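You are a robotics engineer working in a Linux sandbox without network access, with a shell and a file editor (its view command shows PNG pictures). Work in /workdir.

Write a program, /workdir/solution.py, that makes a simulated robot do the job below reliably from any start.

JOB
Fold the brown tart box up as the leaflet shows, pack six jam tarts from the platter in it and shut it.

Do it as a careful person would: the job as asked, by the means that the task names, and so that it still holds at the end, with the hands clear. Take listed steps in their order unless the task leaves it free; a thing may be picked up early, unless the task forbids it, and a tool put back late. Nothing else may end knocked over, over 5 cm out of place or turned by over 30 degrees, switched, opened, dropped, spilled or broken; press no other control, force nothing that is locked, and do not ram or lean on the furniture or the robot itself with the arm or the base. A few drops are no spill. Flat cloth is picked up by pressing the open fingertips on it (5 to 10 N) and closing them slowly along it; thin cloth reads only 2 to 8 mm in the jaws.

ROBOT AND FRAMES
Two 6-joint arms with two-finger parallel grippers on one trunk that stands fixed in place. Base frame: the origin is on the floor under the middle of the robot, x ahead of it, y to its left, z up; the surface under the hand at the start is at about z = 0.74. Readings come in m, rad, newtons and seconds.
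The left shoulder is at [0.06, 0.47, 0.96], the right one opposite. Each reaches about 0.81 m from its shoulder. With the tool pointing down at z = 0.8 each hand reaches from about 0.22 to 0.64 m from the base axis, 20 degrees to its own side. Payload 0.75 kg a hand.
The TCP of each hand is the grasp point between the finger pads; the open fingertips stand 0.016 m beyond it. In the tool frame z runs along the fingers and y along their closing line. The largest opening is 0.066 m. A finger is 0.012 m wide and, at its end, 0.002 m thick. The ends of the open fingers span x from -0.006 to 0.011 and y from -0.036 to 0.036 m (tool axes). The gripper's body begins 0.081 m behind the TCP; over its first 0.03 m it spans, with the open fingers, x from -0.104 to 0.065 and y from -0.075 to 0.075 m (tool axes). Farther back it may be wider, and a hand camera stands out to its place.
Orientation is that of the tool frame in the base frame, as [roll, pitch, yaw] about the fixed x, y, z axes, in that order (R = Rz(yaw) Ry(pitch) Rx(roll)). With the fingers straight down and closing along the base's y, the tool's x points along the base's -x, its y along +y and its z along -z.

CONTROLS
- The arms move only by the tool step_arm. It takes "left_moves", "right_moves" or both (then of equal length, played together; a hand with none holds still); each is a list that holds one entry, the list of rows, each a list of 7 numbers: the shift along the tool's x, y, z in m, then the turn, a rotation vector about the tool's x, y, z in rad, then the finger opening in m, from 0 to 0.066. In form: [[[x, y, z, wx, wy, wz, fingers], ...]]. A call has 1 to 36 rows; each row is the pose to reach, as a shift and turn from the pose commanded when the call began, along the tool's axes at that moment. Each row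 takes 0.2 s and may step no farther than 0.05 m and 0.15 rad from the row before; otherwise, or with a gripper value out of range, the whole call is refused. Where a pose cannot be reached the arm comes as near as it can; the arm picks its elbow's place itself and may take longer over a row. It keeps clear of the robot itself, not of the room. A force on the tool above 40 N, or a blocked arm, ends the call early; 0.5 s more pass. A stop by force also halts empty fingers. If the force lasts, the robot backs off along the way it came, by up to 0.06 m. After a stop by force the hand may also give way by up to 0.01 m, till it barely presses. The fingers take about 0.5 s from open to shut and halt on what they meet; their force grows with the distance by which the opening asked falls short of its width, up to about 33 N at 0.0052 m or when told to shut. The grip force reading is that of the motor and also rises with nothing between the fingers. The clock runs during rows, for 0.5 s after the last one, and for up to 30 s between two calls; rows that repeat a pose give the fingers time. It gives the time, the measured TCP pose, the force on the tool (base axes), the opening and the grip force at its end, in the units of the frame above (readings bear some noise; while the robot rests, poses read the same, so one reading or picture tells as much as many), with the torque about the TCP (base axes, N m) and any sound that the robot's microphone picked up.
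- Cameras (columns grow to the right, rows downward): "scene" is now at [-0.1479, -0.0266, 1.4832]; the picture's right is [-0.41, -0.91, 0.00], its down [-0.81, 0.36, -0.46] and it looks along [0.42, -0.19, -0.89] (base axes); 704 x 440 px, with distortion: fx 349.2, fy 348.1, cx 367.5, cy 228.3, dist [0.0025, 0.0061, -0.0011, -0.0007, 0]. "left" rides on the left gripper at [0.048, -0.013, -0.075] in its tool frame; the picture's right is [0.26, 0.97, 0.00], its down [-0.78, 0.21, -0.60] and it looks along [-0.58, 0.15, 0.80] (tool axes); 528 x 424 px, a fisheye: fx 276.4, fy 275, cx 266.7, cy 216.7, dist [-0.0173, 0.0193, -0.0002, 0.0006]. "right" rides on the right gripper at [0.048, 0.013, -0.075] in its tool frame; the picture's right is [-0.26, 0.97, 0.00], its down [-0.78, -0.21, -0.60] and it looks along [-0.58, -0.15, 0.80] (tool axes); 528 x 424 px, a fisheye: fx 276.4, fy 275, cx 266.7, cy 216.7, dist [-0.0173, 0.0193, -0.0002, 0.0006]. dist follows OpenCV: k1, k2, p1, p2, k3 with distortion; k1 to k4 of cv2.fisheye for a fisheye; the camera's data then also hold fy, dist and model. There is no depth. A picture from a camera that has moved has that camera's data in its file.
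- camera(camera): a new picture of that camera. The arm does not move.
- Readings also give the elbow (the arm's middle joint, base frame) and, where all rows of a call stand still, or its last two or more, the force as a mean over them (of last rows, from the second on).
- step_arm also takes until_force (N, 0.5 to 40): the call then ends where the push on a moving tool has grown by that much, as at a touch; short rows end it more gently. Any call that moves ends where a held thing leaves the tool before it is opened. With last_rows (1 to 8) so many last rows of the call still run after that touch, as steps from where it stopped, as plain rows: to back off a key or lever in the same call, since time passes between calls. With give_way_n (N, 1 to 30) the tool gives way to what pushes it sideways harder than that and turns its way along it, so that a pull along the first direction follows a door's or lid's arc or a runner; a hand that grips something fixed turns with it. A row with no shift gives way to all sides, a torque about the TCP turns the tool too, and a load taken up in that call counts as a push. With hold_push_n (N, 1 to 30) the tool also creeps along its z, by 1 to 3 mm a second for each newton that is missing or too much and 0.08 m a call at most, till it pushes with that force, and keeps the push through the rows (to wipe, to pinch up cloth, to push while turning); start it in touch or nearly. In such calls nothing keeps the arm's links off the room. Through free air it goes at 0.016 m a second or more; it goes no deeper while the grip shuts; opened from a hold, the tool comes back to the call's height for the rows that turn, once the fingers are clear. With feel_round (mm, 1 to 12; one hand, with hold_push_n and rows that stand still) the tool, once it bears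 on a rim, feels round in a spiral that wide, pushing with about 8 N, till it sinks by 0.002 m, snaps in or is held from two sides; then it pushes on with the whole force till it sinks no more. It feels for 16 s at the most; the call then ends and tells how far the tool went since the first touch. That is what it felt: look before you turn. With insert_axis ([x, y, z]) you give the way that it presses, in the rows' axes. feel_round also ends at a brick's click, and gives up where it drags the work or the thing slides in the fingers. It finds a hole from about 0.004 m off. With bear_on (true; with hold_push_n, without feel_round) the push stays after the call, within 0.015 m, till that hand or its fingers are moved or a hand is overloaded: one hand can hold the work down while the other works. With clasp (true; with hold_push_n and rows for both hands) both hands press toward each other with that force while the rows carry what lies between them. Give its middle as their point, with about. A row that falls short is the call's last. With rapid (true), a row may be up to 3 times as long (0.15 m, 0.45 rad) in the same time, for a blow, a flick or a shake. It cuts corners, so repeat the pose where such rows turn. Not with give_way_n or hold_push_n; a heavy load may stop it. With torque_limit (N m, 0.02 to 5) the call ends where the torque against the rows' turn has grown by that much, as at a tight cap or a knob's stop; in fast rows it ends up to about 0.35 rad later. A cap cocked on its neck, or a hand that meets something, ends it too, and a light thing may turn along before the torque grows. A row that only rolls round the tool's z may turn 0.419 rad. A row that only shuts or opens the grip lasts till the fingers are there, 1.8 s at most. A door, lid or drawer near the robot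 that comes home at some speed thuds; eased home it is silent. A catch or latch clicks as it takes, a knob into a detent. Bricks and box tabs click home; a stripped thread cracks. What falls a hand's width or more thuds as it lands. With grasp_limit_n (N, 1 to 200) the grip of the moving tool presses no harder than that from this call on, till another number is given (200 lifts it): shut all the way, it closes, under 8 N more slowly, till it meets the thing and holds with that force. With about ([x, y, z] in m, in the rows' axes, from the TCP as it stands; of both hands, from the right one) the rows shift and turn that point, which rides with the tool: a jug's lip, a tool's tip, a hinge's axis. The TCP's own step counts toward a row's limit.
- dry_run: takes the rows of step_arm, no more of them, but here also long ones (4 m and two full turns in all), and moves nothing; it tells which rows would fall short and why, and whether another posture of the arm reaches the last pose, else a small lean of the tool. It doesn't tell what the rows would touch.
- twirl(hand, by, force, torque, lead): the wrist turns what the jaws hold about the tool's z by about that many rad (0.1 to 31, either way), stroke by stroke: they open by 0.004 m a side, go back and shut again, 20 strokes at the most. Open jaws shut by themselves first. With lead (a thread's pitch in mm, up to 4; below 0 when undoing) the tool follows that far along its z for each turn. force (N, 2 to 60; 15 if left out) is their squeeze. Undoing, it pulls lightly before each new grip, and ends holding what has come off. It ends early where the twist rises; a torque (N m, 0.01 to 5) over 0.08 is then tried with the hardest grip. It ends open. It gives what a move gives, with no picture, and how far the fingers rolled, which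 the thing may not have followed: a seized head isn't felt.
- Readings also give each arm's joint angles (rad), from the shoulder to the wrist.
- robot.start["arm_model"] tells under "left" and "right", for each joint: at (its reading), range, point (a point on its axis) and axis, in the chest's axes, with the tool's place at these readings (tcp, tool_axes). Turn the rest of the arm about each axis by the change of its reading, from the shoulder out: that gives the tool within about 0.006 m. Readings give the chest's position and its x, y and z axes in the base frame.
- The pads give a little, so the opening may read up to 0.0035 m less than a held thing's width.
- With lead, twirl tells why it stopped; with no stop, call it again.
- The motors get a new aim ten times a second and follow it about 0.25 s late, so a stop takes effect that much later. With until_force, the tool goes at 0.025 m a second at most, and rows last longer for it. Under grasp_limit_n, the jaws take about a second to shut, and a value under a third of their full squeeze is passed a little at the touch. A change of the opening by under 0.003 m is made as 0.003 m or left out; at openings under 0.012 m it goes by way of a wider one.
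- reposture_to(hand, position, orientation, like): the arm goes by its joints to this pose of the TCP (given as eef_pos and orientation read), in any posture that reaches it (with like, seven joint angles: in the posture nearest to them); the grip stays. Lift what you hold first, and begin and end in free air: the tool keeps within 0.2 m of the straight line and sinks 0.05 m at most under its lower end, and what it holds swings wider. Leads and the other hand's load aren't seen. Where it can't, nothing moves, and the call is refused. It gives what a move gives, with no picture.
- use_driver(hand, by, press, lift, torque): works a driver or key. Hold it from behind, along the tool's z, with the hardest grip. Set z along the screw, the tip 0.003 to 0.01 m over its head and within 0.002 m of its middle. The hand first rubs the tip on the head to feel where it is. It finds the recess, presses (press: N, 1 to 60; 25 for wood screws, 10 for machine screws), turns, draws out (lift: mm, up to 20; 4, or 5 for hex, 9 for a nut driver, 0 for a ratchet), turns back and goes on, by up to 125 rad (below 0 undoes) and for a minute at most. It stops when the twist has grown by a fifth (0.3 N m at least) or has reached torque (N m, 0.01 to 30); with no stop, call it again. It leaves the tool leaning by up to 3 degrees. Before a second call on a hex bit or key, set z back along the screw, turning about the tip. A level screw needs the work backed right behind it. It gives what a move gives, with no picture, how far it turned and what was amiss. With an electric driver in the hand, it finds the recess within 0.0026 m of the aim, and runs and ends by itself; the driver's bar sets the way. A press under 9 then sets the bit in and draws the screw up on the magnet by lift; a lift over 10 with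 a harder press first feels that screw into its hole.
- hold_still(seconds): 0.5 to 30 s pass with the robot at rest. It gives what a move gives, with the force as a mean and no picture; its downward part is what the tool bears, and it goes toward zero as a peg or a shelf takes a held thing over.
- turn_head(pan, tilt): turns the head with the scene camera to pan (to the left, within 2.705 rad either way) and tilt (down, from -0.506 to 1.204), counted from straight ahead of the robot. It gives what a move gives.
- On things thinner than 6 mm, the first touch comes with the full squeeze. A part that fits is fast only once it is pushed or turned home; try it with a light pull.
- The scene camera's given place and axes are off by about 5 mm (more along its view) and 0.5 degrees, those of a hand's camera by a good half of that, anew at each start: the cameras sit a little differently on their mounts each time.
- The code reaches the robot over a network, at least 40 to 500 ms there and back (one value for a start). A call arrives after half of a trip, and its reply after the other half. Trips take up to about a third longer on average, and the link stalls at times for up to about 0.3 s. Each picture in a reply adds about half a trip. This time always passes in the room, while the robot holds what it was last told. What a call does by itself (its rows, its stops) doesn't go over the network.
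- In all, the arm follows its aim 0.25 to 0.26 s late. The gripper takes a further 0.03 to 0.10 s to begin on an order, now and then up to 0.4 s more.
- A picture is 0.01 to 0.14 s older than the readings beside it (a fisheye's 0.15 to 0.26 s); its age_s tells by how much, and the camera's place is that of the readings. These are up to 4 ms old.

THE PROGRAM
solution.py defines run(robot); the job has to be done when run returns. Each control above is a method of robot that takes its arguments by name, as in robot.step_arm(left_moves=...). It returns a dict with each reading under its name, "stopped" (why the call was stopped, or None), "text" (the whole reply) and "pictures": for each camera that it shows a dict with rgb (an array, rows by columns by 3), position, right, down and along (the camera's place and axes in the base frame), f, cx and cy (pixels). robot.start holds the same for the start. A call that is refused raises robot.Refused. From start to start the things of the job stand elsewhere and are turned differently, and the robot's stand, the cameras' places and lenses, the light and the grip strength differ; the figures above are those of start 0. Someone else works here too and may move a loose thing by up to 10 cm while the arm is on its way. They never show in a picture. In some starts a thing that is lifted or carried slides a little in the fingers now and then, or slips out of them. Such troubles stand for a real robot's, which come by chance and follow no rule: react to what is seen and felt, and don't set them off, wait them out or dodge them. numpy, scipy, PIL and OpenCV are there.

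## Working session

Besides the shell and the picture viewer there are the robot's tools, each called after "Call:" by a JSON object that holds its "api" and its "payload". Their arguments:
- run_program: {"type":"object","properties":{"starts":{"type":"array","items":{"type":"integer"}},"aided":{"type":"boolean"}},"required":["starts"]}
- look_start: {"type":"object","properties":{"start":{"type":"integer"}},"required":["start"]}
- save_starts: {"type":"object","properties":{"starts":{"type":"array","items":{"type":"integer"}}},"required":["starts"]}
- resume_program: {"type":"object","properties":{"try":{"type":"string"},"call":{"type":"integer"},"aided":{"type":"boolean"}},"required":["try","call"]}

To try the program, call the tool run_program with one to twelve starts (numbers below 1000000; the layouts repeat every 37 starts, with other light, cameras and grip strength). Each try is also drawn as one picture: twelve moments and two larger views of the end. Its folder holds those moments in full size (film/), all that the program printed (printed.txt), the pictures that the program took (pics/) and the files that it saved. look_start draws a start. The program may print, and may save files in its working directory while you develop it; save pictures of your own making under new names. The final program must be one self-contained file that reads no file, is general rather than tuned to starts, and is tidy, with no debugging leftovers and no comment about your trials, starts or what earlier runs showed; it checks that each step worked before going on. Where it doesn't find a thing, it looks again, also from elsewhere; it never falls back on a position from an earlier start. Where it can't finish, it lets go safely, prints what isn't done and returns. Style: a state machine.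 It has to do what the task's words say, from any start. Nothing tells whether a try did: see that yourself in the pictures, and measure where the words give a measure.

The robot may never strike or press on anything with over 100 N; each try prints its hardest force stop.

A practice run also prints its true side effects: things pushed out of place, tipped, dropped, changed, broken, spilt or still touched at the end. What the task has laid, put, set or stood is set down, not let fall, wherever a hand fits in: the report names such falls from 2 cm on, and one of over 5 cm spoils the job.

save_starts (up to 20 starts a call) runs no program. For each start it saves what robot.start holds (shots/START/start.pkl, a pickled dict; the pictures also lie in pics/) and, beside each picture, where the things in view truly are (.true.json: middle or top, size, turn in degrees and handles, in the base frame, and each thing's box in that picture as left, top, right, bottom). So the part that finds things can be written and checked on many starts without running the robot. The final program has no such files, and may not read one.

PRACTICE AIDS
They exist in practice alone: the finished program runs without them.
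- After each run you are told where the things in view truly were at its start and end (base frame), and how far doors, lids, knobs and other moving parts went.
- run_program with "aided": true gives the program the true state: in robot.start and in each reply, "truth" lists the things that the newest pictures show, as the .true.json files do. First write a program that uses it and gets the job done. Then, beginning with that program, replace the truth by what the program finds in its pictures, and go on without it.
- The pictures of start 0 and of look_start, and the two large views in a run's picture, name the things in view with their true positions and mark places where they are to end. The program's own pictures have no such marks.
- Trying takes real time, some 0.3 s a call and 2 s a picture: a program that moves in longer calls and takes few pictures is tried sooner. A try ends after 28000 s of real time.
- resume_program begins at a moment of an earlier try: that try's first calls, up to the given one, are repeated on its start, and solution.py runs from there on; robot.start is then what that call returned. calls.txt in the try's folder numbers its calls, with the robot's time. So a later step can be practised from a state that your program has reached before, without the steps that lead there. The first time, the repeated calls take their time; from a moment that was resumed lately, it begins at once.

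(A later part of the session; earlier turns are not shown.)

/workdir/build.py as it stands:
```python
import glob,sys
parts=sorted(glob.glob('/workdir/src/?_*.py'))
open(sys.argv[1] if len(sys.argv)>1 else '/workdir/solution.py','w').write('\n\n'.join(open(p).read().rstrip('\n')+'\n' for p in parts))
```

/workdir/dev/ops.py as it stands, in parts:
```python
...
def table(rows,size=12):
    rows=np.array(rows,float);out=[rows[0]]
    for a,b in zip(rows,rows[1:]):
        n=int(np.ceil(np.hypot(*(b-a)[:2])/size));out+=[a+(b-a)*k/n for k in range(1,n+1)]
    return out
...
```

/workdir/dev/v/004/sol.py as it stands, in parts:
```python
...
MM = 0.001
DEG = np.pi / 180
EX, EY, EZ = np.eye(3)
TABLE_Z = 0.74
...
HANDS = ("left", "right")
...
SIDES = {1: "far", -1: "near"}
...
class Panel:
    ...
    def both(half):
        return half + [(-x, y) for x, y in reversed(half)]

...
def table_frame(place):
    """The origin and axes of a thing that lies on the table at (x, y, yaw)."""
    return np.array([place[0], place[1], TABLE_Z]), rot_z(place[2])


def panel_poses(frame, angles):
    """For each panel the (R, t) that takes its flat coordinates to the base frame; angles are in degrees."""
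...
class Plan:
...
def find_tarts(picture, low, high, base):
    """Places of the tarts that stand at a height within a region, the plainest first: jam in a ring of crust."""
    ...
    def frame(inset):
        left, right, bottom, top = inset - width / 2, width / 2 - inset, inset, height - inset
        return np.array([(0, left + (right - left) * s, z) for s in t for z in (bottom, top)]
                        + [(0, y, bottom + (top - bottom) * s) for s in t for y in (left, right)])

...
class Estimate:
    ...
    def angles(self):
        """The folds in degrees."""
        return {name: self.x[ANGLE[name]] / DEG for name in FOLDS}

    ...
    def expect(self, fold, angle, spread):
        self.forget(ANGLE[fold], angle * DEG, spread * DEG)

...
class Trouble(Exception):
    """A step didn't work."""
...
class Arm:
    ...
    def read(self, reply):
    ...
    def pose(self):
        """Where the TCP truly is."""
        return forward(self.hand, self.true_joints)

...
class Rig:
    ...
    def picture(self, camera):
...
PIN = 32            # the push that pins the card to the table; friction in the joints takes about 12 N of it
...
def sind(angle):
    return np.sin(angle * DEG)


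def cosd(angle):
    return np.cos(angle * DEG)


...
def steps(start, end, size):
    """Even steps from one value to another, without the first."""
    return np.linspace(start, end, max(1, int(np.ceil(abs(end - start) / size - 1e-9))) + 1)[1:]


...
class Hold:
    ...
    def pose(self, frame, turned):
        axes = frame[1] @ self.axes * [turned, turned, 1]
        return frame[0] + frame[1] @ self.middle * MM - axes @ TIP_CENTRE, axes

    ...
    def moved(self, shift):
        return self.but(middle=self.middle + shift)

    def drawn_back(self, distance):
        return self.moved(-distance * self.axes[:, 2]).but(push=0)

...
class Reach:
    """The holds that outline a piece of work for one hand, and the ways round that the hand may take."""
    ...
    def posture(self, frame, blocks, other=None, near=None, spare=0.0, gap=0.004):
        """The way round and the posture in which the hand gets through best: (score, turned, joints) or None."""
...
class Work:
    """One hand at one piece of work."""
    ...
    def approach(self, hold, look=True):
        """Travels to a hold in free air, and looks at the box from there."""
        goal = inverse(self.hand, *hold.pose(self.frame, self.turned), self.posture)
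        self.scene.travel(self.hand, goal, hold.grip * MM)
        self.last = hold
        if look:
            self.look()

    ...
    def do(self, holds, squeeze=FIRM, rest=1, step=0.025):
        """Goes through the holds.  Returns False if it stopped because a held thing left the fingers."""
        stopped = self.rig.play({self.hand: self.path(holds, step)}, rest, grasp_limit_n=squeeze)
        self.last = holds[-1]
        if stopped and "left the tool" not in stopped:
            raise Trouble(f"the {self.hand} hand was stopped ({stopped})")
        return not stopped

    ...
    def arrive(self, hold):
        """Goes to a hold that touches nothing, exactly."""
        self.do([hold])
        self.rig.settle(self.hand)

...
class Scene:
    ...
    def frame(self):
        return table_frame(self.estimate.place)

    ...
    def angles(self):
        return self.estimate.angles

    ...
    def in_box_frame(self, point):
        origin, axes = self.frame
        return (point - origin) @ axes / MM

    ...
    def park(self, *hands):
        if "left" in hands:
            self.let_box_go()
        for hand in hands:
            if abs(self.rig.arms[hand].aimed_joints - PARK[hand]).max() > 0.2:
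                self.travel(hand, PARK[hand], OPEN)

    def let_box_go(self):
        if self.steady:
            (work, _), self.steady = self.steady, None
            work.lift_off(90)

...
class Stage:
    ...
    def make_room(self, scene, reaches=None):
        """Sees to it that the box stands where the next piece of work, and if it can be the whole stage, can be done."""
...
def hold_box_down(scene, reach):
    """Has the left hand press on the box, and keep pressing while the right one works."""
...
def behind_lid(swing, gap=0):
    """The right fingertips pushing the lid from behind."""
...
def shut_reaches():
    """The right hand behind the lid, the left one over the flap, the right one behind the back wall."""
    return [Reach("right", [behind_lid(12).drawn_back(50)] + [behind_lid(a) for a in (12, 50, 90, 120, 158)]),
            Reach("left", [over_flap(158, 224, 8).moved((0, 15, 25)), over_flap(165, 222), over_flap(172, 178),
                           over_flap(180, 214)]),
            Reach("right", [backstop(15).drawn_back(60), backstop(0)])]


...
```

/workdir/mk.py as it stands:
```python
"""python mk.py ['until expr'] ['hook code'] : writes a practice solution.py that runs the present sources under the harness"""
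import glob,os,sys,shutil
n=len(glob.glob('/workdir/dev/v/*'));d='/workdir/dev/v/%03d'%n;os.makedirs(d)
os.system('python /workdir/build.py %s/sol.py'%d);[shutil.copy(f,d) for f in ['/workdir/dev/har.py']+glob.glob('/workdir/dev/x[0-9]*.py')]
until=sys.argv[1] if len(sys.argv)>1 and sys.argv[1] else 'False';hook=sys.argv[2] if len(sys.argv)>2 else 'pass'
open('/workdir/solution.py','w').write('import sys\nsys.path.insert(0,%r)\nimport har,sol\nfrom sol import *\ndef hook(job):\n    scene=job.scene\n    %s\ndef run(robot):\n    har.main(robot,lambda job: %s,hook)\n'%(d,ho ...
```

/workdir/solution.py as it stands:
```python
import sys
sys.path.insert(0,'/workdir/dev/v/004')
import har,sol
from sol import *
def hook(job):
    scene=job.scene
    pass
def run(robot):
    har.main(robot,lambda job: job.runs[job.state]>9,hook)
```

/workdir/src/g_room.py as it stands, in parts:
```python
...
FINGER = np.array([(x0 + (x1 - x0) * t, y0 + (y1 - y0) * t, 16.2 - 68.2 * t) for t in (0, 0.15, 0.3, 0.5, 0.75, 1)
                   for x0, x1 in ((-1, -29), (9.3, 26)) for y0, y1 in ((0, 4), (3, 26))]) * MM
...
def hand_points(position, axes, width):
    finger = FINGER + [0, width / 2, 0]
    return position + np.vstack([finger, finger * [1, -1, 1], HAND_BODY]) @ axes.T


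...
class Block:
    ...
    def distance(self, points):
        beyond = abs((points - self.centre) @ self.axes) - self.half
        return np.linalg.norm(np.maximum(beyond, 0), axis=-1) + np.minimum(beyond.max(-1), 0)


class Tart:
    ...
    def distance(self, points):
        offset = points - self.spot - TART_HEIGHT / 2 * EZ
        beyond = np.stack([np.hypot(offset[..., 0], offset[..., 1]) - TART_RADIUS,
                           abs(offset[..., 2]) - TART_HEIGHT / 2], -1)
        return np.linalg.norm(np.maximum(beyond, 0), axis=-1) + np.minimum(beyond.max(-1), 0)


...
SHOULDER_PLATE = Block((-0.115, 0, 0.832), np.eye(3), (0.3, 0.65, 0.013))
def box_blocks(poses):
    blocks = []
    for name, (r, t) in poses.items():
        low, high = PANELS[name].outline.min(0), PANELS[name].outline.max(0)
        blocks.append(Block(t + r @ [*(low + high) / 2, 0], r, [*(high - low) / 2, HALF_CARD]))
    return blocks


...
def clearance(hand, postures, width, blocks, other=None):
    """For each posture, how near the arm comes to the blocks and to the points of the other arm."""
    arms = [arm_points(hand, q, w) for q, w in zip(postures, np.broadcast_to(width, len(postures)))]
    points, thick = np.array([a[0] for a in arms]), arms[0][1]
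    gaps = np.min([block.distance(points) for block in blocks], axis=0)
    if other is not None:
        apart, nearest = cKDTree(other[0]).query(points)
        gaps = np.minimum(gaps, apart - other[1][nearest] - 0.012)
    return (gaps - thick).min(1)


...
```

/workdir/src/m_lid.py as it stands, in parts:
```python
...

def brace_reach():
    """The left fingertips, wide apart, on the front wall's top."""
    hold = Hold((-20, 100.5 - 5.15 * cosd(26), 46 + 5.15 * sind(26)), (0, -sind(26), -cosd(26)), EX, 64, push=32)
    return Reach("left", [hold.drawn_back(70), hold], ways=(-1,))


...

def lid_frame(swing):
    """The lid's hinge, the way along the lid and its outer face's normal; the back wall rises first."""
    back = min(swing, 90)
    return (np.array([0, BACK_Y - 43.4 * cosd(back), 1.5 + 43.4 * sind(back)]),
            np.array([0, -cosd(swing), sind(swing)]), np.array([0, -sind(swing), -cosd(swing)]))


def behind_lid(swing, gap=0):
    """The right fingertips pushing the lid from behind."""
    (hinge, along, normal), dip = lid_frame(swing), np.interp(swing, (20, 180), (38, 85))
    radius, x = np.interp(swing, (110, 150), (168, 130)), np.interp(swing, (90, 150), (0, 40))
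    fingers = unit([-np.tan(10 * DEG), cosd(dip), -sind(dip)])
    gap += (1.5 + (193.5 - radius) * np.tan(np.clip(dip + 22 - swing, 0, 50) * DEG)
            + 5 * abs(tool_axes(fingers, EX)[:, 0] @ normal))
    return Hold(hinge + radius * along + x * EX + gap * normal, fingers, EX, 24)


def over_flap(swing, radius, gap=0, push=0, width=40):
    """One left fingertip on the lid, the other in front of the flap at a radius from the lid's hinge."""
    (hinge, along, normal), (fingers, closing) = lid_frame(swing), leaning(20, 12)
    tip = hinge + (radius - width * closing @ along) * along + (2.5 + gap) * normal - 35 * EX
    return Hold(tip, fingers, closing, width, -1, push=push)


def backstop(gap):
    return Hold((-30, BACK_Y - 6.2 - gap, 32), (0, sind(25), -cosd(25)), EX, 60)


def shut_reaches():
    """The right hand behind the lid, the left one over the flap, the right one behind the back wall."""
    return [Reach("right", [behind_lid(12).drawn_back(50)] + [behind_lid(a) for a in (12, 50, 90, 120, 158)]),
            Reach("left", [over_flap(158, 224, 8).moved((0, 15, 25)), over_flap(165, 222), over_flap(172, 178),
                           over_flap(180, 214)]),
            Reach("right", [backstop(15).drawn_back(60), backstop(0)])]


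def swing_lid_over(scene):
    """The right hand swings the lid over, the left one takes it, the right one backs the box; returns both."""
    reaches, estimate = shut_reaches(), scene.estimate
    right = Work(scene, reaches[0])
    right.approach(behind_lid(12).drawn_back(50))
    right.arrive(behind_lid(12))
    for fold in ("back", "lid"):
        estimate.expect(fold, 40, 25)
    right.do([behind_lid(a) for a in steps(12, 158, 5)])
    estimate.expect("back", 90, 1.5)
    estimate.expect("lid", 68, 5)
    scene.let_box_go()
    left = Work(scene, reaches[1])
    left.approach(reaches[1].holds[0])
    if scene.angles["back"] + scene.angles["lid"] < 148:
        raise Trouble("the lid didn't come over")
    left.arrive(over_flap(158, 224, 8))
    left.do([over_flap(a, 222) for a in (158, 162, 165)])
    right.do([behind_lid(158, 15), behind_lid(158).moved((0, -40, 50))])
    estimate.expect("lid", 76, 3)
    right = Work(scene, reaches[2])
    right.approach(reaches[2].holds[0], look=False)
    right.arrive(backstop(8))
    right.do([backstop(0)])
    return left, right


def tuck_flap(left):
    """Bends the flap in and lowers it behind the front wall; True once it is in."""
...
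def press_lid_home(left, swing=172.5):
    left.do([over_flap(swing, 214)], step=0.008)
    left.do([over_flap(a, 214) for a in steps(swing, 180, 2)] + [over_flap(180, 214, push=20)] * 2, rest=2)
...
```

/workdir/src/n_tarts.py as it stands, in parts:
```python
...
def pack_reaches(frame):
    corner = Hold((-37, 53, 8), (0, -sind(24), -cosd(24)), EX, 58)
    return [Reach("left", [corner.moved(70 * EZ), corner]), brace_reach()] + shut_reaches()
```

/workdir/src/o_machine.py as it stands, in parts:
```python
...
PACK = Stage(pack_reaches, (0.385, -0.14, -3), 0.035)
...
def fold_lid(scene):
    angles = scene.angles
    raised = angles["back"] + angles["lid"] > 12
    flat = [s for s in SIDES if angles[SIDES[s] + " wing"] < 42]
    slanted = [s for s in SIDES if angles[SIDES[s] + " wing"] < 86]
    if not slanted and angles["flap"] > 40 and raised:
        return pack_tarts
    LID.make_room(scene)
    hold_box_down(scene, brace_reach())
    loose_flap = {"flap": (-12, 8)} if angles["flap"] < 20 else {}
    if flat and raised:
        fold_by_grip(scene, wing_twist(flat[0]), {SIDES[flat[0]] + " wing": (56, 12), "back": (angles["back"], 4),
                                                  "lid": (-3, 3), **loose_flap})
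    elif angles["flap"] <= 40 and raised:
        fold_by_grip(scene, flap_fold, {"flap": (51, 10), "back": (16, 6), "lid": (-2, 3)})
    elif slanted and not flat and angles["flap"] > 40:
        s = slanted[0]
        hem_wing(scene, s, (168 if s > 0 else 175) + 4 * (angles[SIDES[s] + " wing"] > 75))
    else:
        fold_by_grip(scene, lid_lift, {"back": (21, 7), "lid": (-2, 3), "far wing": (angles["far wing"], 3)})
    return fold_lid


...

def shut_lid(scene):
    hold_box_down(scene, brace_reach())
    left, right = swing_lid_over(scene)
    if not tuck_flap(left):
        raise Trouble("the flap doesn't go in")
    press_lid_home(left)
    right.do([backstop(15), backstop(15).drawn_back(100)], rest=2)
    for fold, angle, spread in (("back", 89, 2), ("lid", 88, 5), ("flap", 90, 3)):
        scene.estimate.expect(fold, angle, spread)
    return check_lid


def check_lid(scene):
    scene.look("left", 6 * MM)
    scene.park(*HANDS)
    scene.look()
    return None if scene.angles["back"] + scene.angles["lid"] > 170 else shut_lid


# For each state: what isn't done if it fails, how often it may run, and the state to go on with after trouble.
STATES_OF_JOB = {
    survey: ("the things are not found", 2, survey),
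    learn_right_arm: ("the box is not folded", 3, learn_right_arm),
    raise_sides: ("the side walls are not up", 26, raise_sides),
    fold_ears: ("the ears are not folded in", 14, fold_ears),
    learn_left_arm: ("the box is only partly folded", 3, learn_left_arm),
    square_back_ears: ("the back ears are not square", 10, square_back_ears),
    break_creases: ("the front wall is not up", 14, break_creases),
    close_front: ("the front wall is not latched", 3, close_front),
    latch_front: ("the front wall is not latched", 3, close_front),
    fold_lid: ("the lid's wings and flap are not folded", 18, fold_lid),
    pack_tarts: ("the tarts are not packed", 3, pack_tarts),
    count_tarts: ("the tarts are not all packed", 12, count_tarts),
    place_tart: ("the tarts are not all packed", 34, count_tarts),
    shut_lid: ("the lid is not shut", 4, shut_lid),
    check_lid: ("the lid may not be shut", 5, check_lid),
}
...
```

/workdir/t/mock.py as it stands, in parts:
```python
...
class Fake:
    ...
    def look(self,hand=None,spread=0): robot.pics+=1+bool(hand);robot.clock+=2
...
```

```bash
cd /workdir; python - <<'E'
p='src/g_room.py';s=open(p).read()
s=s.replace('''    """For each posture, how near the arm comes to the blocks and to the points of the other arm."""''','''    """For each posture, how near the arm comes to the blocks, to the other arm and, fingers apart, to the table."""''')
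s=s.replace('''    if other is not None:
        apart, nearest''','''    body = slice(2 * len(FINGER), None)
    gaps[:, body] = np.minimum(gaps[:, body], points[:, body, 2] - TABLE_Z)
    if other is not None:
        apart, nearest''')
open(p,'w').write(s)
E
cd t; cat > c1.py <<'E'
from common import *
def brace(lean,x=-20): return Hold((x, 100.5 - 5.15 * cosd(lean), 46 + 5.15 * sind(lean)), (0, -sind(lean), -cosd(lean)), EX, 64, push=32)
fr=table_frame((0.4,-0.15,0))
for lean in (26,35,42,48):
  for flap in (40,48,65):
    p,r=brace(lean).pose(fr,-1);pts=hand_points(p,r,.064);out=[]
    for sw in range(120,166,5):
        P=panel_poses(fr,{'back':min(sw,90),'lid':max(sw-90,0),'flap':flap});B=box_blocks({k:P[k] for k in('lid','flap')})
        out.append(min(b.distance(pts).min() for b in B)*1000)
    print(lean,flap,np.array(out).round(), 'lowest body',(pts[48:,2].min()-TABLE_Z)*1000)
  R=Reach('left',[brace(lean).drawn_back(70),brace(lean)],ways=(-1,))
  for pl in ((0.405,-0.155,0),(0.385,-0.14,-3),(0.43,-0.17,-3),(0.37,-0.1,0)): b=R.posture(table_frame((pl[0],pl[1],pl[2]*DEG)),[SHOULDER_PLATE]);print('   ',pl,b and (round(b[0],2),b[2].round(2)))
for sw in (12,16,20,30,50,90,120,158):
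    h=behind_lid(sw);o=[]
    for t in (1,-1):
        p,r=h.pose(fr,t);pts=hand_points(p,r,.024);P=panel_poses(fr,{'back':min(max(sw,19),90),'lid':max(sw-90,0),'flap':48});B=box_blocks({k:P[k] for k in('lid','flap')})
        o+=[t,(pts[:48,2].min()-TABLE_Z)*1000,(pts[48:,2].min()-TABLE_Z)*1000,min(b.distance(pts[48:]).min() for b in B)*1000]
    print(sw,np.array(o).round())
for t in (1,-1): print(t,Reach('right',shut_reaches()[0].holds,(t,)).posture(fr,[SHOULDER_PLATE]))
E
python c1.py
```

```text
26 40 [80. 61. 42. 23.  8. -0.  6. -0. -1.  2.] lowest body 95.97158721451704
26 48 [77. 58. 39. 21. 10.  1. 11.  4.  1. -0.] lowest body 95.97158721451704
26 65 [70. 53. 36. 21.  3.  8. 11.  3.  4.  2.] lowest body 95.97158721451704
    (0.405, -0.155, 0) (np.float64(0.61), array([0.9, 0.7, 1.3, 0.4, 0.9, 2.3]))
    (0.385, -0.14, -3) (np.float64(0.61), array([0.9, 0.6, 1.4, 0.4, 0.8, 2.2]))
    (0.43, -0.17, -3) (np.float64(0.52), array([0.8, 0.8, 1. , 0.4, 1. , 2.2]))
    (0.37, -0.1, 0) (np.float64(0.6), array([0.9, 0.5, 1.6, 0.4, 0.7, 2.2]))
35 40 [96. 77. 59. 40. 21.  6. 15.  9. -0. -0.] lowest body 71.7019935809623
35 48 [93. 74. 56. 37. 19.  8. 18. 11.  4.  0.] lowest body 71.7019935809623
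35 65 [87. 68. 50. 33. 19. 18. 22. 10.  1.  3.] lowest body 71.7019935809623
    (0.405, -0.155, 0) (np.float64(0.58), array([0.8, 0.6, 1.4, 0.7, 0.7, 2. ]))
    (0.385, -0.14, -3) (np.float64(0.58), array([0.8, 0.6, 1.5, 0.7, 0.7, 1.9]))
    (0.43, -0.17, -3) (np.float64(0.56), array([0.8, 0.8, 1.2, 0.6, 0.8, 2. ]))
    (0.37, -0.1, 0) (np.float64(0.56), array([0.8, 0.5, 1.8, 0.8, 0.6, 1.8]))
42 40 [108.  89.  69.  50.  33.  19.  20.  18.   4.  -1.] lowest body 52.35681546825322
42 48 [104.  85.  66.  48.  31.  20.  24.  17.   7.   2.] lowest body 52.35681546825322
42 65 [98. 80. 62. 46. 32. 27. 31. 17.  5.  0.] lowest body 52.35681546825322
    (0.405, -0.155, 0) (np.float64(0.55), array([0.8, 0.6, 1.6, 0.9, 0.6, 1.7]))
    (0.385, -0.14, -3) (np.float64(0.55), array([0.8, 0.6, 1.6, 1. , 0.6, 1.6]))
    (0.43, -0.17, -3) (np.float64(0.56), array([0.8, 0.7, 1.4, 0.9, 0.7, 1.7]))
    (0.37, -0.1, 0) (np.float64(0.53), array([0.8, 0.5, 1.9, 1.1, 0.6, 1.4]))
48 40 [118.  98.  79.  61.  44.  30.  26.  25.  10.  -1.] lowest body 35.68881332278473
48 48 [114.  95.  76.  58.  43.  31.  30.  23.  11.   3.] lowest body 35.68881332278473
48 65 [108.  90.  73.  57.  43.  36.  37.  23.   8.  -1.] lowest body 35.68881332278473
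    (0.405, -0.155, 0) (np.float64(0.52), array([0.8, 0.6, 1.7, 1.2, 0.6, 1.4]))
    (0.385, -0.14, -3) (np.float64(0.52), array([0.8, 0.6, 1.7, 1.3, 0.6, 1.3]))
    (0.43, -0.17, -3) (np.float64(0.54), array([0.7, 0.7, 1.4, 1.1, 0.7, 1.5]))
    (0.37, -0.1, 0) (np.float64(0.5), array([0.7, 0.5, 1.9, 1.4, 0.6, 1.1]))
12 [  1.   6. -17.   4.  -1.   6.  16.  25.]
16 [ 1. 25.  1. 14. -1. 25. 34. 22.]
20 [ 1. 42. 19. 18. -1. 42. 52. 17.]
30 [ 1. 82. 67. 23. -1. 82. 97. 23.]
50 [  1. 148. 149.  34.  -1. 148. 173.  35.]
90 [  1. 208. 241.  55.  -1. 208. 252.  55.]
120 [  1. 180. 236.  62.  -1. 180. 237.  62.]
158 [  1.  92. 167.  71.  -1.  92. 164.  78.]
1 None
-1 (np.float64(0.3859375514440942), -1, array([-0.5,  0.7,  1.7,  0.7,  1.4, -2.5]))
```

```bash
cd /workdir; python - <<'E'
p='src/m_lid.py';s=open(p).read()
s=s.replace('''def brace_reach():
    """The left fingertips, wide apart, on the front wall's top."""
    hold = Hold((-20, 100.5 - 5.15 * cosd(26), 46 + 5.15 * sind(26)), (0, -sind(26), -cosd(26)), EX, 64, push=32)
''','''def brace_reach(lean=26):
    """The left fingertips, wide apart, on the front wall's top."""
    hold = Hold((-20, 100.5 - 5.15 * cosd(lean), 46 + 5.15 * sind(lean)), (0, -sind(lean), -cosd(lean)), EX, 64, push=PIN)
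''')
s=s.replace('''def lid_frame(swing):
    """The lid's hinge, the way along the lid and its outer face's normal; the back wall rises first."""
    back = min(swing, 90)
''','''CLEAR_OF_FLAP = 40      # how far the left hand leans out for the flap to pass it


def lid_frame(swing, bent=0):
    """The lid's hinge, the way along the lid and its outer face's normal; the back wall rises first."""
    back = min(swing - bent, 90)
''')
s=s.replace('''def behind_lid(swing, gap=0):
    """The right fingertips pushing the lid from behind."""
    (hinge, along, normal), dip = lid_frame(swing), np''','''def behind_lid(swing, gap=0, bent=0):
    """The right fingertips pushing the lid from behind; its own hinge may be bent already."""
    (hinge, along, normal), dip = lid_frame(swing, bent), np''')
a=s.index("def shut_reaches():");b=s.index("    if scene.angles[\"back\"] + scene.angles[\"lid\"] < 148:")
s=s[:a]+'''def shut_reaches(first=12, bent=0):
    """The right hand behind the lid, the left one over the flap, the right one behind the back wall."""
    behind = [behind_lid(a, 0, bent) for a in np.linspace(first, 158, 5)]
    return [Reach("right", [behind[0].drawn_back(50)] + behind),
            Reach("left", [over_flap(158, 224, 8).moved((0, 15, 25)), over_flap(165, 222), over_flap(172, 178),
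                           over_flap(180, 214)]),
            Reach("right", [backstop(15).drawn_back(60), backstop(0)])]


def swing_lid_over(scene):
    """The right hand swings the lid over, the left one takes it, the right one backs the box; returns both."""
    estimate, bent = scene.estimate, max(0, scene.angles["lid"])
    first = max(12, scene.angles["back"] + bent - 8)
    reaches = shut_reaches(first, bent)
    right = Work(scene, reaches[0])
    right.approach(reaches[0].holds[0])
    right.arrive(reaches[0].holds[1])
    estimate.expect("back", 90, 1.5 + bent / 10)
    estimate.expect("lid", 68, 5)
    estimate.expect("flap", scene.angles["flap"], 6)
    right.do([behind_lid(a, 0, bent) for a in steps(first, 146, 5)])
    scene.let_box_go()
    right.do([behind_lid(a) for a in steps(146, 158, 4)])
    left = Work(scene, reaches[1])
    left.approach(reaches[1].holds[0])
'''+s[b:]
open(p,'w').write(s)

p='src/n_tarts.py';s=open(p).read()
s=s.replace("corner]), brace_reach()] + shut_reaches()","corner]), brace_reach(CLEAR_OF_FLAP)] + shut_reaches()")
s+='''

def lid_stands_open(scene):
    """Whether the scene camera sees tarts in the box."""
    middle = scene.frame[0][:2]
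    spots = find_tarts(scene.rig.picture("scene"), middle - 0.12, middle + 0.12, TABLE_Z + 3 * MM)
    return sum(abs(scene.in_box_frame(spot)[:2]).max() < 95 for spot in spots) > 1
'''
open(p,'w').write(s)

p='src/o_machine.py';s=open(p).read()
a=s.index("def shut_lid(scene):");b=s.index("# For each state:")
s=s[:a]+'''def shut_lid(scene):
    PACK.make_room(scene, lambda frame: shut_reaches() + [brace_reach(CLEAR_OF_FLAP)])
    hold_box_down(scene, brace_reach(CLEAR_OF_FLAP))
    left, right = swing_lid_over(scene)
    if not tuck_flap(left):
        raise Trouble("the flap doesn't go in")
    press_lid_home(left)
    right.do([backstop(15), backstop(15).drawn_back(100)], rest=2)
    return check_lid


def check_lid(scene):
    """With the hands clear, sees whether the lid stays shut; if not, which step has to be done again."""
    scene.park(*HANDS)
    if lid_stands_open(scene):
        if scene.angles["lid"] > 10:
            for fold, angle, spread in (("back", 49, 8), ("lid", 49, 8), ("flap", 40, 18)):
                scene.estimate.expect(fold, angle, spread)
        scene.look(spread=10 * MM)
        square = all(scene.angles[SIDES[s] + " wing"] > 86 for s in SIDES)
        return count_tarts if square and scene.angles["flap"] > 35 else fold_lid
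    for fold, angle, spread in (("back", 88, 2), ("lid", 86, 6), ("flap", 90, 3)):
        scene.estimate.expect(fold, angle, spread)
    scene.look(spread=8 * MM)
    work = Work(scene, lid_press_reach())
    work.approach(work.last)
    if scene.angles["back"] + scene.angles["lid"] > 174:
        scene.park("left")
        return None
    press_lid_again(work)
    return check_lid


'''+s[b:]
s=s.replace('''shut_lid: ("the lid is not shut", 4, shut_lid),''','''shut_lid: ("the lid is not shut", 4, check_lid),''')
s=s.replace('''check_lid: ("the lid may not be shut", 5, check_lid),''','''check_lid: ("the lid may not be quite shut", 7, check_lid),''')
open(p,'w').write(s)

p='src/m_lid.py';s=open(p).read()
s+='''

def on_lid(z, push=0):
    """The left fingertips on the lid's front end."""
    return Hold((-35, 70, z), (sind(12), -sind(20), -cosd(20)), EX, 50, push=push)


def lid_press_reach():
    return Reach("left", [on_lid(150).moved(50 * EY), on_lid(85), on_lid(44)])


def press_lid_again(work):
    work.do([on_lid(85), on_lid(46)] + [on_lid(44, 20)] * 2 + [on_lid(48), on_lid(110)], rest=2, step=0.012)
'''
s=s.replace('''    elif slanted and''','''XX''')
open(p,'w').write(s)
p='src/o_machine.py';s=open(p).read()
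s=s.replace("(168 if s > 0 else 175)","(171 if s > 0 else 175)")
open(p,'w').write(s)
E
sed -n 1,200p t/mock.py; cat t/mall.sh
```

```text
from common import *
import sol, traceback
L=pickle.load(open('/workdir/t/layouts.pkl','rb'))
START=pickle.load(open('/workdir/shots/3/start.pkl','rb'))
class Refused(Exception): pass
class Fake:
    Refused=Refused
    def __init__(s):
        s.start=START;s.clock=0;s.calls=0;s.pics=0
        s.q={h:np.delete(START[h+'_joint angles'],2) for h in HANDS}
        s.cmd={h:s.q[h]-SAG*gravity_torque(h,s.q[h]) for h in HANDS}
        s.w={h:.066 for h in HANDS};s.worst=0
    def reply(s,text=''):
        r={'stopped':None,'text':text}
        for h in HANDS:
            q=s.rig.arms[h].aim;p,R=forward(h,q)
            r.update({h+'_eef_pos':p,h+'_orientation':Rotation.from_matrix(R).as_euler('xyz'),h+'_joint angles':np.insert(q,2,0),h+'_ft_force':[0,0,20],h+'_torque':[0,0,0],h+'_grip_width':s.w[h],h+'_gripper_force':0})
        return r
    def step_arm(s,left_moves=None,right_moves=None,**o):
        names=[f.name for f in traceback.extract_stack()]
        held=.042 if 'move_tart' in names else .003
        text='click'
        for h,m in(('left',left_moves),('right',right_moves)):
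            if m is None: continue
            rows=np.array(m[0]);assert 1<=len(rows)<=36
            last=np.zeros(7);p0,r0=forward(h,s.cmd[h]);q=s.cmd[h]
            for row in rows:
                assert np.linalg.norm(row[:3]-last[:3])<=.05 and np.linalg.norm(rotvec(rot(last[3:6]).T@rot(row[3:6])))<=.15,(row,last)
                assert 0<=row[6]<=.066
                last=row;qq=inverse(h,p0+r0@row[:3],r0@rot(row[3:6]),q)
                if abs(qq-q).max()>.7: print('   big joint step',h,(qq-q).round(2),names[-6:-2])
                if np.linalg.norm(forward(h,qq)[0]-p0-r0@row[:3])>.001 or joint_margin(qq)<0: print('   unreachable',h,names[-6:-2])
                q=qq
            s.cmd[h]=s.rig.arms[h].command.copy()
            if abs(q-s.cmd[h]).max()>.02: print('   branch differs',h,q,s.cmd[h],names[-6:-2])
            s.w[h]=max(rows[-1,6],.0095 if h=='left' and ('roll_front_wall' in names or 'latch_front_wall' in names) else held)
            if 'pinch_up' in names and o.get('grasp_limit_n',200)<50: s.w[h]=min(.066,rows[-1,6]+.009)
        s.clock+=.2*len(rows)+.8;s.calls+=1
        return s.reply(text)
    def reposture_to(s,hand,like,**k):
        s.cmd[hand]=np.delete(like,2);s.clock+=3;return s.reply()
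    def turn_head(s,**k): s.clock+=1.5;return s.reply()
def mock(i,verbose=False):
    l=L[i];robot=Fake();job=Job(robot);scene=job.scene;robot.rig=scene.rig
    def see(self,picture=None):
        centre,yaw=l['platter'];self.platter=Block((*centre,TABLE_Z),rot_z(yaw),(*PLATTER_HALF,PLATTER_HEIGHT))
        if not self.tarts: self.tarts=[t.copy() for t in l['tarts'][:6]]
        foot,yaw=l['leaflet'];axes,(width,height)=leaflet_axes(yaw),LEAFLET_SIZE
        self.leaflet=Block((*foot,TABLE_Z)+axes@(0.045,0,height/2),axes,(0.05,width/2+0.005,height/2+0.005))
    def look(self,hand=None,spread=0): robot.pics+=1+bool(hand);robot.clock+=2
    Scene.see_things=see;Scene.look=look;Rig.picture=lambda s,c:None
    sol.find_blank=lambda p:(1,np.array(l['box'][0]),l['box'][1])
    class F:
        def __init__(s,*a): robot.pics+=2;robot.clock+=2
        def agreement(s): return [1,1]
    sol.Fit=F;Estimate.fit_fingers=lambda *a:2
    sol.spot_tart=lambda scene,hand,spot:spot.copy()
    sol.find_all_tarts=lambda scene:scene.park(*HANDS)
    odrag=getattr(sol,'odrag',sol.move_box);sol.odrag=odrag;log=[]
    def drag(scene,target):
        log.append('%s(%.0f,%.0f,%.0f)'%(job.state.__name__[:6],target[0]*1e3,target[1]*1e3,target[2]/DEG));odrag(scene,target)
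    sol.move_box=drag
    oinit=getattr(sol,'oinit',Work.__init__);sol.oinit=oinit
    def init(self,*a):
        oinit(self,*a)
        if self.posture[4]<0: log.append('[neg %s]'%traceback.extract_stack()[-2].name)
    Work.__init__=init
    t0=time.process_time()
    while job.state:
        st=job.state;t=time.process_time();c=robot.clock
        try: job.runs[st]+=1;job.state=st(scene)
        except Trouble as e:
            print(i,'FAIL',st.__name__,e,[f.name for f in traceback.extract_tb(e.__traceback__)][1:],' '.join(log),flush=True);return
        if verbose: print('  ',st.__name__,'%.0f s robot, %.1f s cpu'%(robot.clock-c,time.process_time()-t))
        if job.runs[st]>40: print(i,'LOOP',st.__name__);return
    print(i,'ok clock %.0f cpu %.0f pics %d tartmoves %d'%(robot.clock,time.process_time()-t0,robot.pics,job.runs[place_tart]-1),' '.join(log),flush=True)
if __name__=='__main__':
    ids=eval(sys.argv[1])
    for i in ids: mock(i,len(ids)==1)
cd /workdir/t
(python mock.py "range(0,37,2)" > /tmp/m0.txt 2>&1 &) ; sleep 3; timeout 570 python mock.py "range(1,37,2)" > /tmp/m1.txt 2>&1; while pgrep -f mock.py >/dev/null; do sleep 1; done
cat /tmp/m0.txt /tmp/m1.txt | sed 's/break_(420,-280,-3) break_(420,-190,-3)/BB/;s/fold_l(405,-155,0)/F/;s/clock.*tartmoves//;s/raise_(425,-210,-6)/T/' | cut -c1-230
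```

```bash
cd /workdir; sed -i 's/    sol.find_all_tarts=lambda scene:scene.park(\*HANDS)/    sol.find_all_tarts=lambda scene:scene.park(*HANDS);sol.lid_stands_open=lambda scene:False/' t/mock.py; sed -i 's/(("back", 88, 2), ("lid", 86, 6), ("flap", 90, 3))/(("back", 88, 2), ("lid", 87, 6), ("flap", 90, 3))/' src/o_machine.py; cd t; python mock.py "[3,9,27,14,20]"; cd ..; python mk.py "job.runs[job.state]>13 or har.SPY.clock>1600"
```

```text
3 ok clock 1053 cpu 14 pics 152 tartmoves 11 break_(455,-295,1) break_(425,-190,-5) fold_l(405,-155,0)
9 ok clock 1074 cpu 19 pics 156 tartmoves 11 raise_(425,-210,-6) break_(455,-295,1) break_(425,-190,-5) fold_l(405,-155,0)
27 ok clock 1056 cpu 27 pics 156 tartmoves 10 raise_(425,-210,-6) break_(455,-295,1) break_(410,-190,-10) fold_l(405,-155,0)
14 ok clock 1011 cpu 21 pics 156 tartmoves 8 learn_(393,-326,8) raise_(410,-240,-16) break_(470,-340,-9) break_(425,-190,-10) fold_l(390,-170,0)
20 ok clock 1081 cpu 25 pics 158 tartmoves 11 raise_(425,-195,-6) break_(455,-295,1) break_(410,-190,-10) fold_l(405,-155,0)
/workdir/dev/v/005
```

Call:
{"api": "run_program", "payload": {"starts": [3,9,27,14], "aided": true}}

```text
start 3: the program ran to its end; ended at 1201 s after 648 calls; force stops 0; side effects: none; picture: runs/141_start3/film.png
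truly, at the start (base frame, m): brown tart box middle [0.439, -0.214, 0.742], turned 173.0 degrees; jam tart middle [0.573, 0.11, 0.761], turned 18.0 degrees; brown tart box inside top [0.438, -0.215, 0.743], turned 173.0 degrees; jam tart middle [0.577, 0.196, 0.761], turned 42.0 degrees; jam tart middle [0.566, 0.018, 0.761], turned 32.0 degrees; jam tart middle [0.491, 0.204, 0.761], turned 78.0 degrees; jam tart middle [0.486, 0.11, 0.761], turned 1.0 degrees; jam tart middle [0.483, 0.027, 0.761], turned 43.0 degrees; brown tart box front wall middle [0.454, -0.091, 0.742], turned to -0.1 degrees (shut 90.0, open 0.0); brown tart box right front ear middle [0.338, -0.074, 0.742], turned to 0.0 degrees (shut 90.0, open 0.0); brown tart box wall top middle [0.458, -0.067, 0.742], turned to -0.0 degrees (shut 90.0, open 0.0); brown tart box right side middle [0.321, -0.198, 0.742], turned to 0.0 degrees (shut 90.0, open 0.0); brown tart box inner wall middle [0.461, -0.042, 0.742], turned to -0.0 degrees (shut 90.0, open 0.0); brown tart box left front ear middle [0.572, -0.104, 0.742], turned to 0.0 degrees (shut 90.0, open 0.0); brown tart box left side middle [0.556, -0.229, 0.742], turned to 0.0 degrees (shut 90.0, open 0.0); platter middle [0.529, 0.111, 0.745], turned -3.0 degrees
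truly, at the end (base frame, m): brown tart box inside top [0.396, -0.158, 0.743], turned 179.0 degrees; brown tart box back wall middle [0.395, -0.259, 0.763], turned to 87.2 degrees (shut 90.0, open 0.0); brown tart box lid middle [0.396, -0.164, 0.781], turned to 94.7 degrees (shut 90.0, open 0.0); brown tart box right lid wing middle [0.305, -0.16, 0.764], turned to 92.6 degrees (shut 90.0, open 0.0); brown tart box right side middle [0.3, -0.155, 0.763], turned to 89.4 degrees (shut 90.0, open 0.0)
truly, parts that move: brown tart box front wall turns from 90 (shut) to 0 (open) degrees: -0.1 at the start, -0.1 to 90.7 on the way, 89.3 at the end; brown tart box right front ear turns from 90 (shut) to 0 (open) degrees: 0 at the start, -0.6 to 91.1 on the way, 89.5 at the end; brown tart box wall top turns from 90 (shut) to 0 (open) degrees: -0 at the start, -0 to 85.1 on the way, 84.9 at the end; brown tart box right side turns from 90 (shut) to 0 (open) degrees: 0 at the start, -0.1 to 134.5 on the way, 89.4 at the end; brown tart box inner wall turns from 90 (shut) to 0 (open) degrees: -0 at the start, -0 to 126.2 on the way, 94.1 at the end; brown tart box left front ear turns from 90 (shut) to 0 (open) degrees: 0 at the start, -1.4 to 90.1 on the way, 89.5 at the end; brown tart box left side turns from 90 (shut) to 0 (open) degrees: 0 at the start, -0.1 to 136 on the way, 89.4 at the end; brown tart box back wall turns from 90 (shut) to 0 (open) degrees: 0 at the start, -0.6 to 90.6 on the way, 87.2 at the end
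Trying again, as there is no room to work on the box.
Trying again, as a tart slipped from the fingers.

start 9: the program ran to its end; ended at 1191 s after 703 calls; force stops 0; side effects: none; picture: runs/141_start9/film.png
truly, at the start (base frame, m): brown tart box middle [0.449, -0.116, 0.741], turned -163.0 degrees; jam tart middle [0.547, 0.129, 0.761], turned -123.0 degrees; brown tart box inside top [0.45, -0.118, 0.743], turned -163.0 degrees; jam tart middle [0.633, 0.144, 0.761], turned -87.0 degrees; jam tart middle [0.613, 0.236, 0.761], turned -163.0 degrees; jam tart middle [0.594, 0.317, 0.761], turned -121.0 degrees; jam tart middle [0.528, 0.214, 0.761], turned -147.0 degrees; jam tart middle [0.512, 0.304, 0.761], turned -133.0 degrees; platter middle [0.572, 0.224, 0.745], turned -168.0 degrees; brown tart box right front ear middle [0.3, -0.031, 0.741], turned to 0.0 degrees (shut 90.0, open 0.0); brown tart box right side middle [0.336, -0.151, 0.741], turned to 0.0 degrees (shut 90.0, open 0.0); brown tart box front wall middle [0.413, 0.002, 0.741], turned to -0.0 degrees (shut 90.0, open 0.0); brown tart box wall top middle [0.406, 0.025, 0.741], turned to 0.0 degrees (shut 90.0, open 0.0); brown tart box inner wall middle [0.398, 0.049, 0.741], turned to 0.0 degrees (shut 90.0, open 0.0); brown tart box right back ear middle [0.372, -0.268, 0.741], turned to 0.0 degrees (shut 90.0, open 0.0); brown tart box back wall middle [0.485, -0.234, 0.741], turned to -0.0 degrees (shut 90.0, open 0.0)
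truly, at the end (base frame, m): brown tart box inside top [0.399, -0.157, 0.743], turned 178.0 degrees; brown tart box back wall middle [0.396, -0.258, 0.763], turned to 87.2 degrees (shut 90.0, open 0.0); brown tart box lid middle [0.399, -0.162, 0.781], turned to 94.7 degrees (shut 90.0, open 0.0); brown tart box right lid wing middle [0.307, -0.157, 0.764], turned to 90.4 degrees (shut 90.0, open 0.0); brown tart box right side middle [0.302, -0.153, 0.763], turned to 89.4 degrees (shut 90.0, open 0.0)
truly, parts that move: brown tart box right front ear turns from 90 (shut) to 0 (open) degrees: 0 at the start, -0.9 to 90 on the way, 89.5 at the end; brown tart box right side turns from 90 (shut) to 0 (open) degrees: 0 at the start, 0 to 135.1 on the way, 89.4 at the end; brown tart box front wall turns from 90 (shut) to 0 (open) degrees: -0 at the start, -0 to 90.7 on the way, 89.3 at the end; brown tart box wall top turns from 90 (shut) to 0 (open) degrees: 0 at the start, 0 to 84.7 on the way, 84.6 at the end; brown tart box inner wall turns from 90 (shut) to 0 (open) degrees: 0 at the start, 0 to 125.9 on the way, 94.6 at the end; brown tart box right back ear turns from 90 (shut) to 0 (open) degrees: 0 at the start, -0.4 to 162.7 on the way, 85.9 at the end; brown tart box back wall turns from 90 (shut) to 0 (open) degrees: -0 at the start, -0.3 to 90.6 on the way, 87.2 at the end; brown tart box left front ear turns from 90 (shut) to 0 (open) degrees: 0 at the start, -1.4 to 90 on the way, 89.5 at the end

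start 27: the program ran to its end; ended at 1058 s after 578 calls; force stops 0; side effects: none; picture: runs/141_start27/film.png
truly, at the start (base frame, m): brown tart box middle [0.338, -0.246, 0.741], turned 149.0 degrees; jam tart middle [0.422, 0.296, 0.761], turned -138.0 degrees; brown tart box inside top [0.337, -0.247, 0.743], turned 149.0 degrees; jam tart middle [0.323, 0.13, 0.761], turned -140.0 degrees; jam tart middle [0.409, 0.12, 0.761], turned -104.0 degrees; jam tart middle [0.417, 0.213, 0.761], turned 180.0 degrees; jam tart middle [0.34, 0.307, 0.761], turned -150.0 degrees; jam tart middle [0.33, 0.216, 0.761], turned -164.0 degrees; brown tart box right front ear middle [0.302, -0.077, 0.741], turned to 0.0 degrees (shut 90.0, open 0.0); brown tart box inner wall middle [0.427, -0.098, 0.741], turned to 0.0 degrees (shut 90.0, open 0.0); brown tart box wall top middle [0.415, -0.119, 0.741], turned to 0.0 degrees (shut 90.0, open 0.0); brown tart box front wall middle [0.402, -0.14, 0.741], turned to -0.0 degrees (shut 90.0, open 0.0); brown tart box right side middle [0.237, -0.185, 0.741], turned to 0.0 degrees (shut 90.0, open 0.0); platter middle [0.374, 0.214, 0.745], turned 175.0 degrees; brown tart box left front ear middle [0.504, -0.2, 0.741], turned to 0.0 degrees (shut 90.0, open 0.0); brown tart box left side middle [0.439, -0.307, 0.741], turned to 0.0 degrees (shut 90.0, open 0.0)
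truly, at the end (base frame, m): brown tart box middle [0.401, -0.156, 0.741], turned 179.0 degrees; jam tart middle [0.435, -0.202, 0.754], turned -118.0 degrees; brown tart box inside top [0.401, -0.158, 0.743], turned 179.0 degrees; jam tart middle [0.363, -0.209, 0.754], turned 164.0 degrees; jam tart middle [0.361, -0.159, 0.754], turned -178.0 degrees; jam tart middle [0.436, -0.1, 0.754], turned -137.0 degrees; jam tart middle [0.367, -0.108, 0.754], turned -164.0 degrees; jam tart middle [0.34, 0.307, 0.761], turned -150.0 degrees; brown tart box lid flap middle [0.397, -0.488, 0.833], turned to 48.1 degrees (shut 90.0, open 0.0); brown tart box right lid wing middle [0.307, -0.386, 0.804], turned to 92.0 degrees (shut 90.0, open 0.0); brown tart box lid middle [0.398, -0.39, 0.787], turned to -1.0 degrees (shut 90.0, open 0.0); brown tart box left lid wing middle [0.49, -0.388, 0.804], turned to 90.2 degrees (shut 90.0, open 0.0); brown tart box right back ear middle [0.327, -0.254, 0.763], turned to 88.9 degrees (shut 90.0, open 0.0); brown tart box back wall middle [0.399, -0.278, 0.749], turned to 19.6 degrees (shut 90.0, open 0.0); brown tart box left back ear middle [0.472, -0.256, 0.763], turned to 88.9 degrees (shut 90.0, open 0.0); platter middle [0.374, 0.214, 0.745], turned 175.0 degrees
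truly, parts that move: brown tart box right front ear turns from 90 (shut) to 0 (open) degrees: 0 at the start, -1.1 to 91.2 on the way, 89.5 at the end; brown tart box inner wall turns from 90 (shut) to 0 (open) degrees: 0 at the start, 0 to 126.2 on the way, 93.2 at the end; brown tart box wall top turns from 90 (shut) to 0 (open) degrees: 0 at the start, 0 to 85.9 on the way, 85.8 at the end; brown tart box front wall turns from 90 (shut) to 0 (open) degrees: -0 at the start, -0 to 90.7 on the way, 89.3 at the end; brown tart box right side turns from 90 (shut) to 0 (open) degrees: 0 at the start, 0 to 135.3 on the way, 88.9 at the end; brown tart box left front ear turns from 90 (shut) to 0 (open) degrees: 0 at the start, -1.8 to 90 on the way, 89.5 at the end; brown tart box left side turns from 90 (shut) to 0 (open) degrees: 0 at the start, -0.1 to 136.4 on the way, 88.9 at the end; brown tart box left lid wing turns from 90 (shut) to 0 (open) degrees: 0 at the start, -0.3 to 170.1 on the way, 90.2 at the end
Trying again, as there is no room for another tart in the box.
Trying again, as there is no room for another tart in the box.
Trying again, as there is no room for another tart in the box.
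Trying again, as there is no room for another tart in the box.
Trying again, as there is no room for another tart in the box.
Trying again, as there is no room for another tart in the box.

start 14: the program ran to its end; ended at 1233 s after 825 calls; force stops 0; side effects: none; picture: runs/141_start14/film.png
truly, at the start (base frame, m): brown tart box middle [0.318, -0.251, 0.741], turned -172.0 degrees; jam tart middle [0.428, 0.145, 0.761], turned 134.0 degrees; brown tart box inside top [0.319, -0.252, 0.743], turned -172.0 degrees; jam tart middle [0.379, 0.03, 0.761], turned -167.0 degrees; jam tart middle [0.349, 0.111, 0.761], turned 157.0 degrees; jam tart middle [0.514, 0.178, 0.761], turned 147.0 degrees; jam tart middle [0.465, 0.066, 0.761], turned 117.0 degrees; jam tart middle [0.542, 0.099, 0.761], turned 159.0 degrees; brown tart box front wall middle [0.301, -0.129, 0.741], turned to -0.0 degrees (shut 90.0, open 0.0); brown tart box wall top middle [0.298, -0.104, 0.741], turned to 0.0 degrees (shut 90.0, open 0.0); brown tart box inner wall middle [0.294, -0.08, 0.741], turned to 0.0 degrees (shut 90.0, open 0.0); brown tart box left front ear middle [0.418, -0.11, 0.741], turned to 0.0 degrees (shut 90.0, open 0.0); brown tart box right front ear middle [0.184, -0.143, 0.741], turned to 0.0 degrees (shut 90.0, open 0.0); brown tart box left side middle [0.435, -0.234, 0.741], turned to 0.0 degrees (shut 90.0, open 0.0); platter middle [0.446, 0.104, 0.745], turned 113.0 degrees; brown tart box right side middle [0.201, -0.267, 0.741], turned to 0.0 degrees (shut 90.0, open 0.0)
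truly, at the end (base frame, m): brown tart box middle [0.457, -0.327, 0.742], turned 175.0 degrees; jam tart middle [0.428, 0.145, 0.761], turned 134.0 degrees; brown tart box inside top [0.457, -0.329, 0.743], turned 175.0 degrees; jam tart middle [0.379, 0.03, 0.761], turned -167.0 degrees; jam tart middle [0.349, 0.111, 0.761], turned 157.0 degrees; jam tart middle [0.514, 0.178, 0.761], turned 147.0 degrees; jam tart middle [0.465, 0.066, 0.761], turned 117.0 degrees; jam tart middle [0.542, 0.099, 0.761], turned 159.0 degrees; brown tart box right side middle [0.352, -0.319, 0.761], turned to 66.9 degrees (shut 90.0, open 0.0); brown tart box right back ear middle [0.367, -0.419, 0.771], turned to 89.4 degrees (shut 90.0, open 0.0); brown tart box right front ear middle [0.384, -0.211, 0.771], turned to 64.5 degrees (shut 90.0, open 0.0); brown tart box back wall middle [0.447, -0.45, 0.742], turned to 0.0 degrees (shut 90.0, open 0.0); brown tart box front wall middle [0.467, -0.204, 0.742], turned to -0.0 degrees (shut 90.0, open 0.0); brown tart box wall top middle [0.469, -0.18, 0.742], turned to 0.1 degrees (shut 90.0, open 0.0); brown tart box left back ear middle [0.53, -0.433, 0.77], turned to 86.5 degrees (shut 90.0, open 0.0); brown tart box right lid wing middle [0.329, -0.562, 0.742], turned to 0.1 degrees (shut 90.0, open 0.0)
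truly, parts that move: brown tart box front wall turns from 90 (shut) to 0 (open) degrees: -0 at the start, -0 to 0.3 on the way, -0 at the end; brown tart box wall top turns from 90 (shut) to 0 (open) degrees: 0 at the start, 0 to 0.2 on the way, 0.1 at the end; brown tart box inner wall turns from 90 (shut) to 0 (open) degrees: 0 at the start, 0 to 0 on the way, -0 at the end; brown tart box left front ear turns from 90 (shut) to 0 (open) degrees: 0 at the start, -1.5 to 63.7 on the way, 63.4 at the end; brown tart box right front ear turns from 90 (shut) to 0 (open) degrees: 0 at the start, 0 to 65.4 on the way, 64.5 at the end; brown tart box left side turns from 90 (shut) to 0 (open) degrees: 0 at the start, -0.1 to 136 on the way, 70.8 at the end; brown tart box right side turns from 90 (shut) to 0 (open) degrees: 0 at the start, 0 to 129.6 on the way, 66.9 at the end; brown tart box lid turns from 90 (shut) to 0 (open) degrees: 0 at the start, -0.1 to 1.3 on the way, 0 at the end
Trying again, as there is no room to work on the box.
Trying again, as there is no room to work on the box.
Trying again, as there is no room to work on the box.
Trying again, as there is no room to work on the box.
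Trying again, as there is no room to work on the box.
Trying again, as there is no room to work on the box.
Trying again, as there is no room to work on the box.
Trying again, as there is no room to work on the box.
Trying again, as there is no room to work on the box.
Trying again, as there is no room to work on the box.
Trying again, as there is no room to work on the box.
Trying again, as there is no room to work on the box.
Trying again, as there is no room to work on the box.
Trying again, as there is no room to work on the box.
```

```bash
cd /workdir; for d in runs/141_*; do echo $d; grep -E "PRINT|END|stopped|Traceback|Error|!" $d/log.txt | cut -c1-160; done
```

```text
runs/141_start14
  74  108.2    ! step_arm ['stopped in row 4 (right hand): the held thing left the tool; the commanded pose is now the measured one']
 138  212.0    ! step_arm ['stopped in row 3 (right hand): the held thing left the tool; the commanded pose is now the measured one']
 320  500.8 PRINT Trying again, as there is no room to work on the box.
 359  555.4 PRINT Trying again, as there is no room to work on the box.
 401  613.4 PRINT Trying again, as there is no room to work on the box.
 439  668.1 PRINT Trying again, as there is no room to work on the box.
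 475  720.8 PRINT Trying again, as there is no room to work on the box.
 518  781.2 PRINT Trying again, as there is no room to work on the box.
 558  839.1 PRINT Trying again, as there is no room to work on the box.
 598  896.9 PRINT Trying again, as there is no room to work on the box.
 637  954.5 PRINT Trying again, as there is no room to work on the box.
 673 1008.0 PRINT Trying again, as there is no room to work on the box.
 710 1062.9 PRINT Trying again, as there is no room to work on the box.
 746 1116.6 PRINT Trying again, as there is no room to work on the box.
 783 1170.9 PRINT Trying again, as there is no room to work on the box.
 821 1226.8 PRINT Trying again, as there is no room to work on the box.
 825 1232.3 stopped by harness
runs/141_start27
 348  588.4    ! step_arm ['heard: click, click']
 546 1023.3 PRINT Trying again, as there is no room for another tart in the box.
 553 1033.9 PRINT Trying again, as there is no room for another tart in the box.
 558 1037.9 PRINT Trying again, as there is no room for another tart in the box.
 563 1042.5 PRINT Trying again, as there is no room for another tart in the box.
 568 1047.1 PRINT Trying again, as there is no room for another tart in the box.
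 573 1051.6 PRINT Trying again, as there is no room for another tart in the box.
 578 1055.9 stopped by harness
runs/141_start3
  77  117.0    ! step_arm ['stopped in row 4 (right hand): the held thing left the tool; the commanded pose is now the measured one']
 280  435.7 PRINT Trying again, as there is no room to work on the box.
 363  600.2    ! step_arm ['heard: click, click']
 475  843.9 PRINT Trying again, as a tart slipped from the fingers.
 648 1201.0 END
runs/141_start9
 398  612.6    ! step_arm ['heard: click, click']
 703 1190.8 END
```

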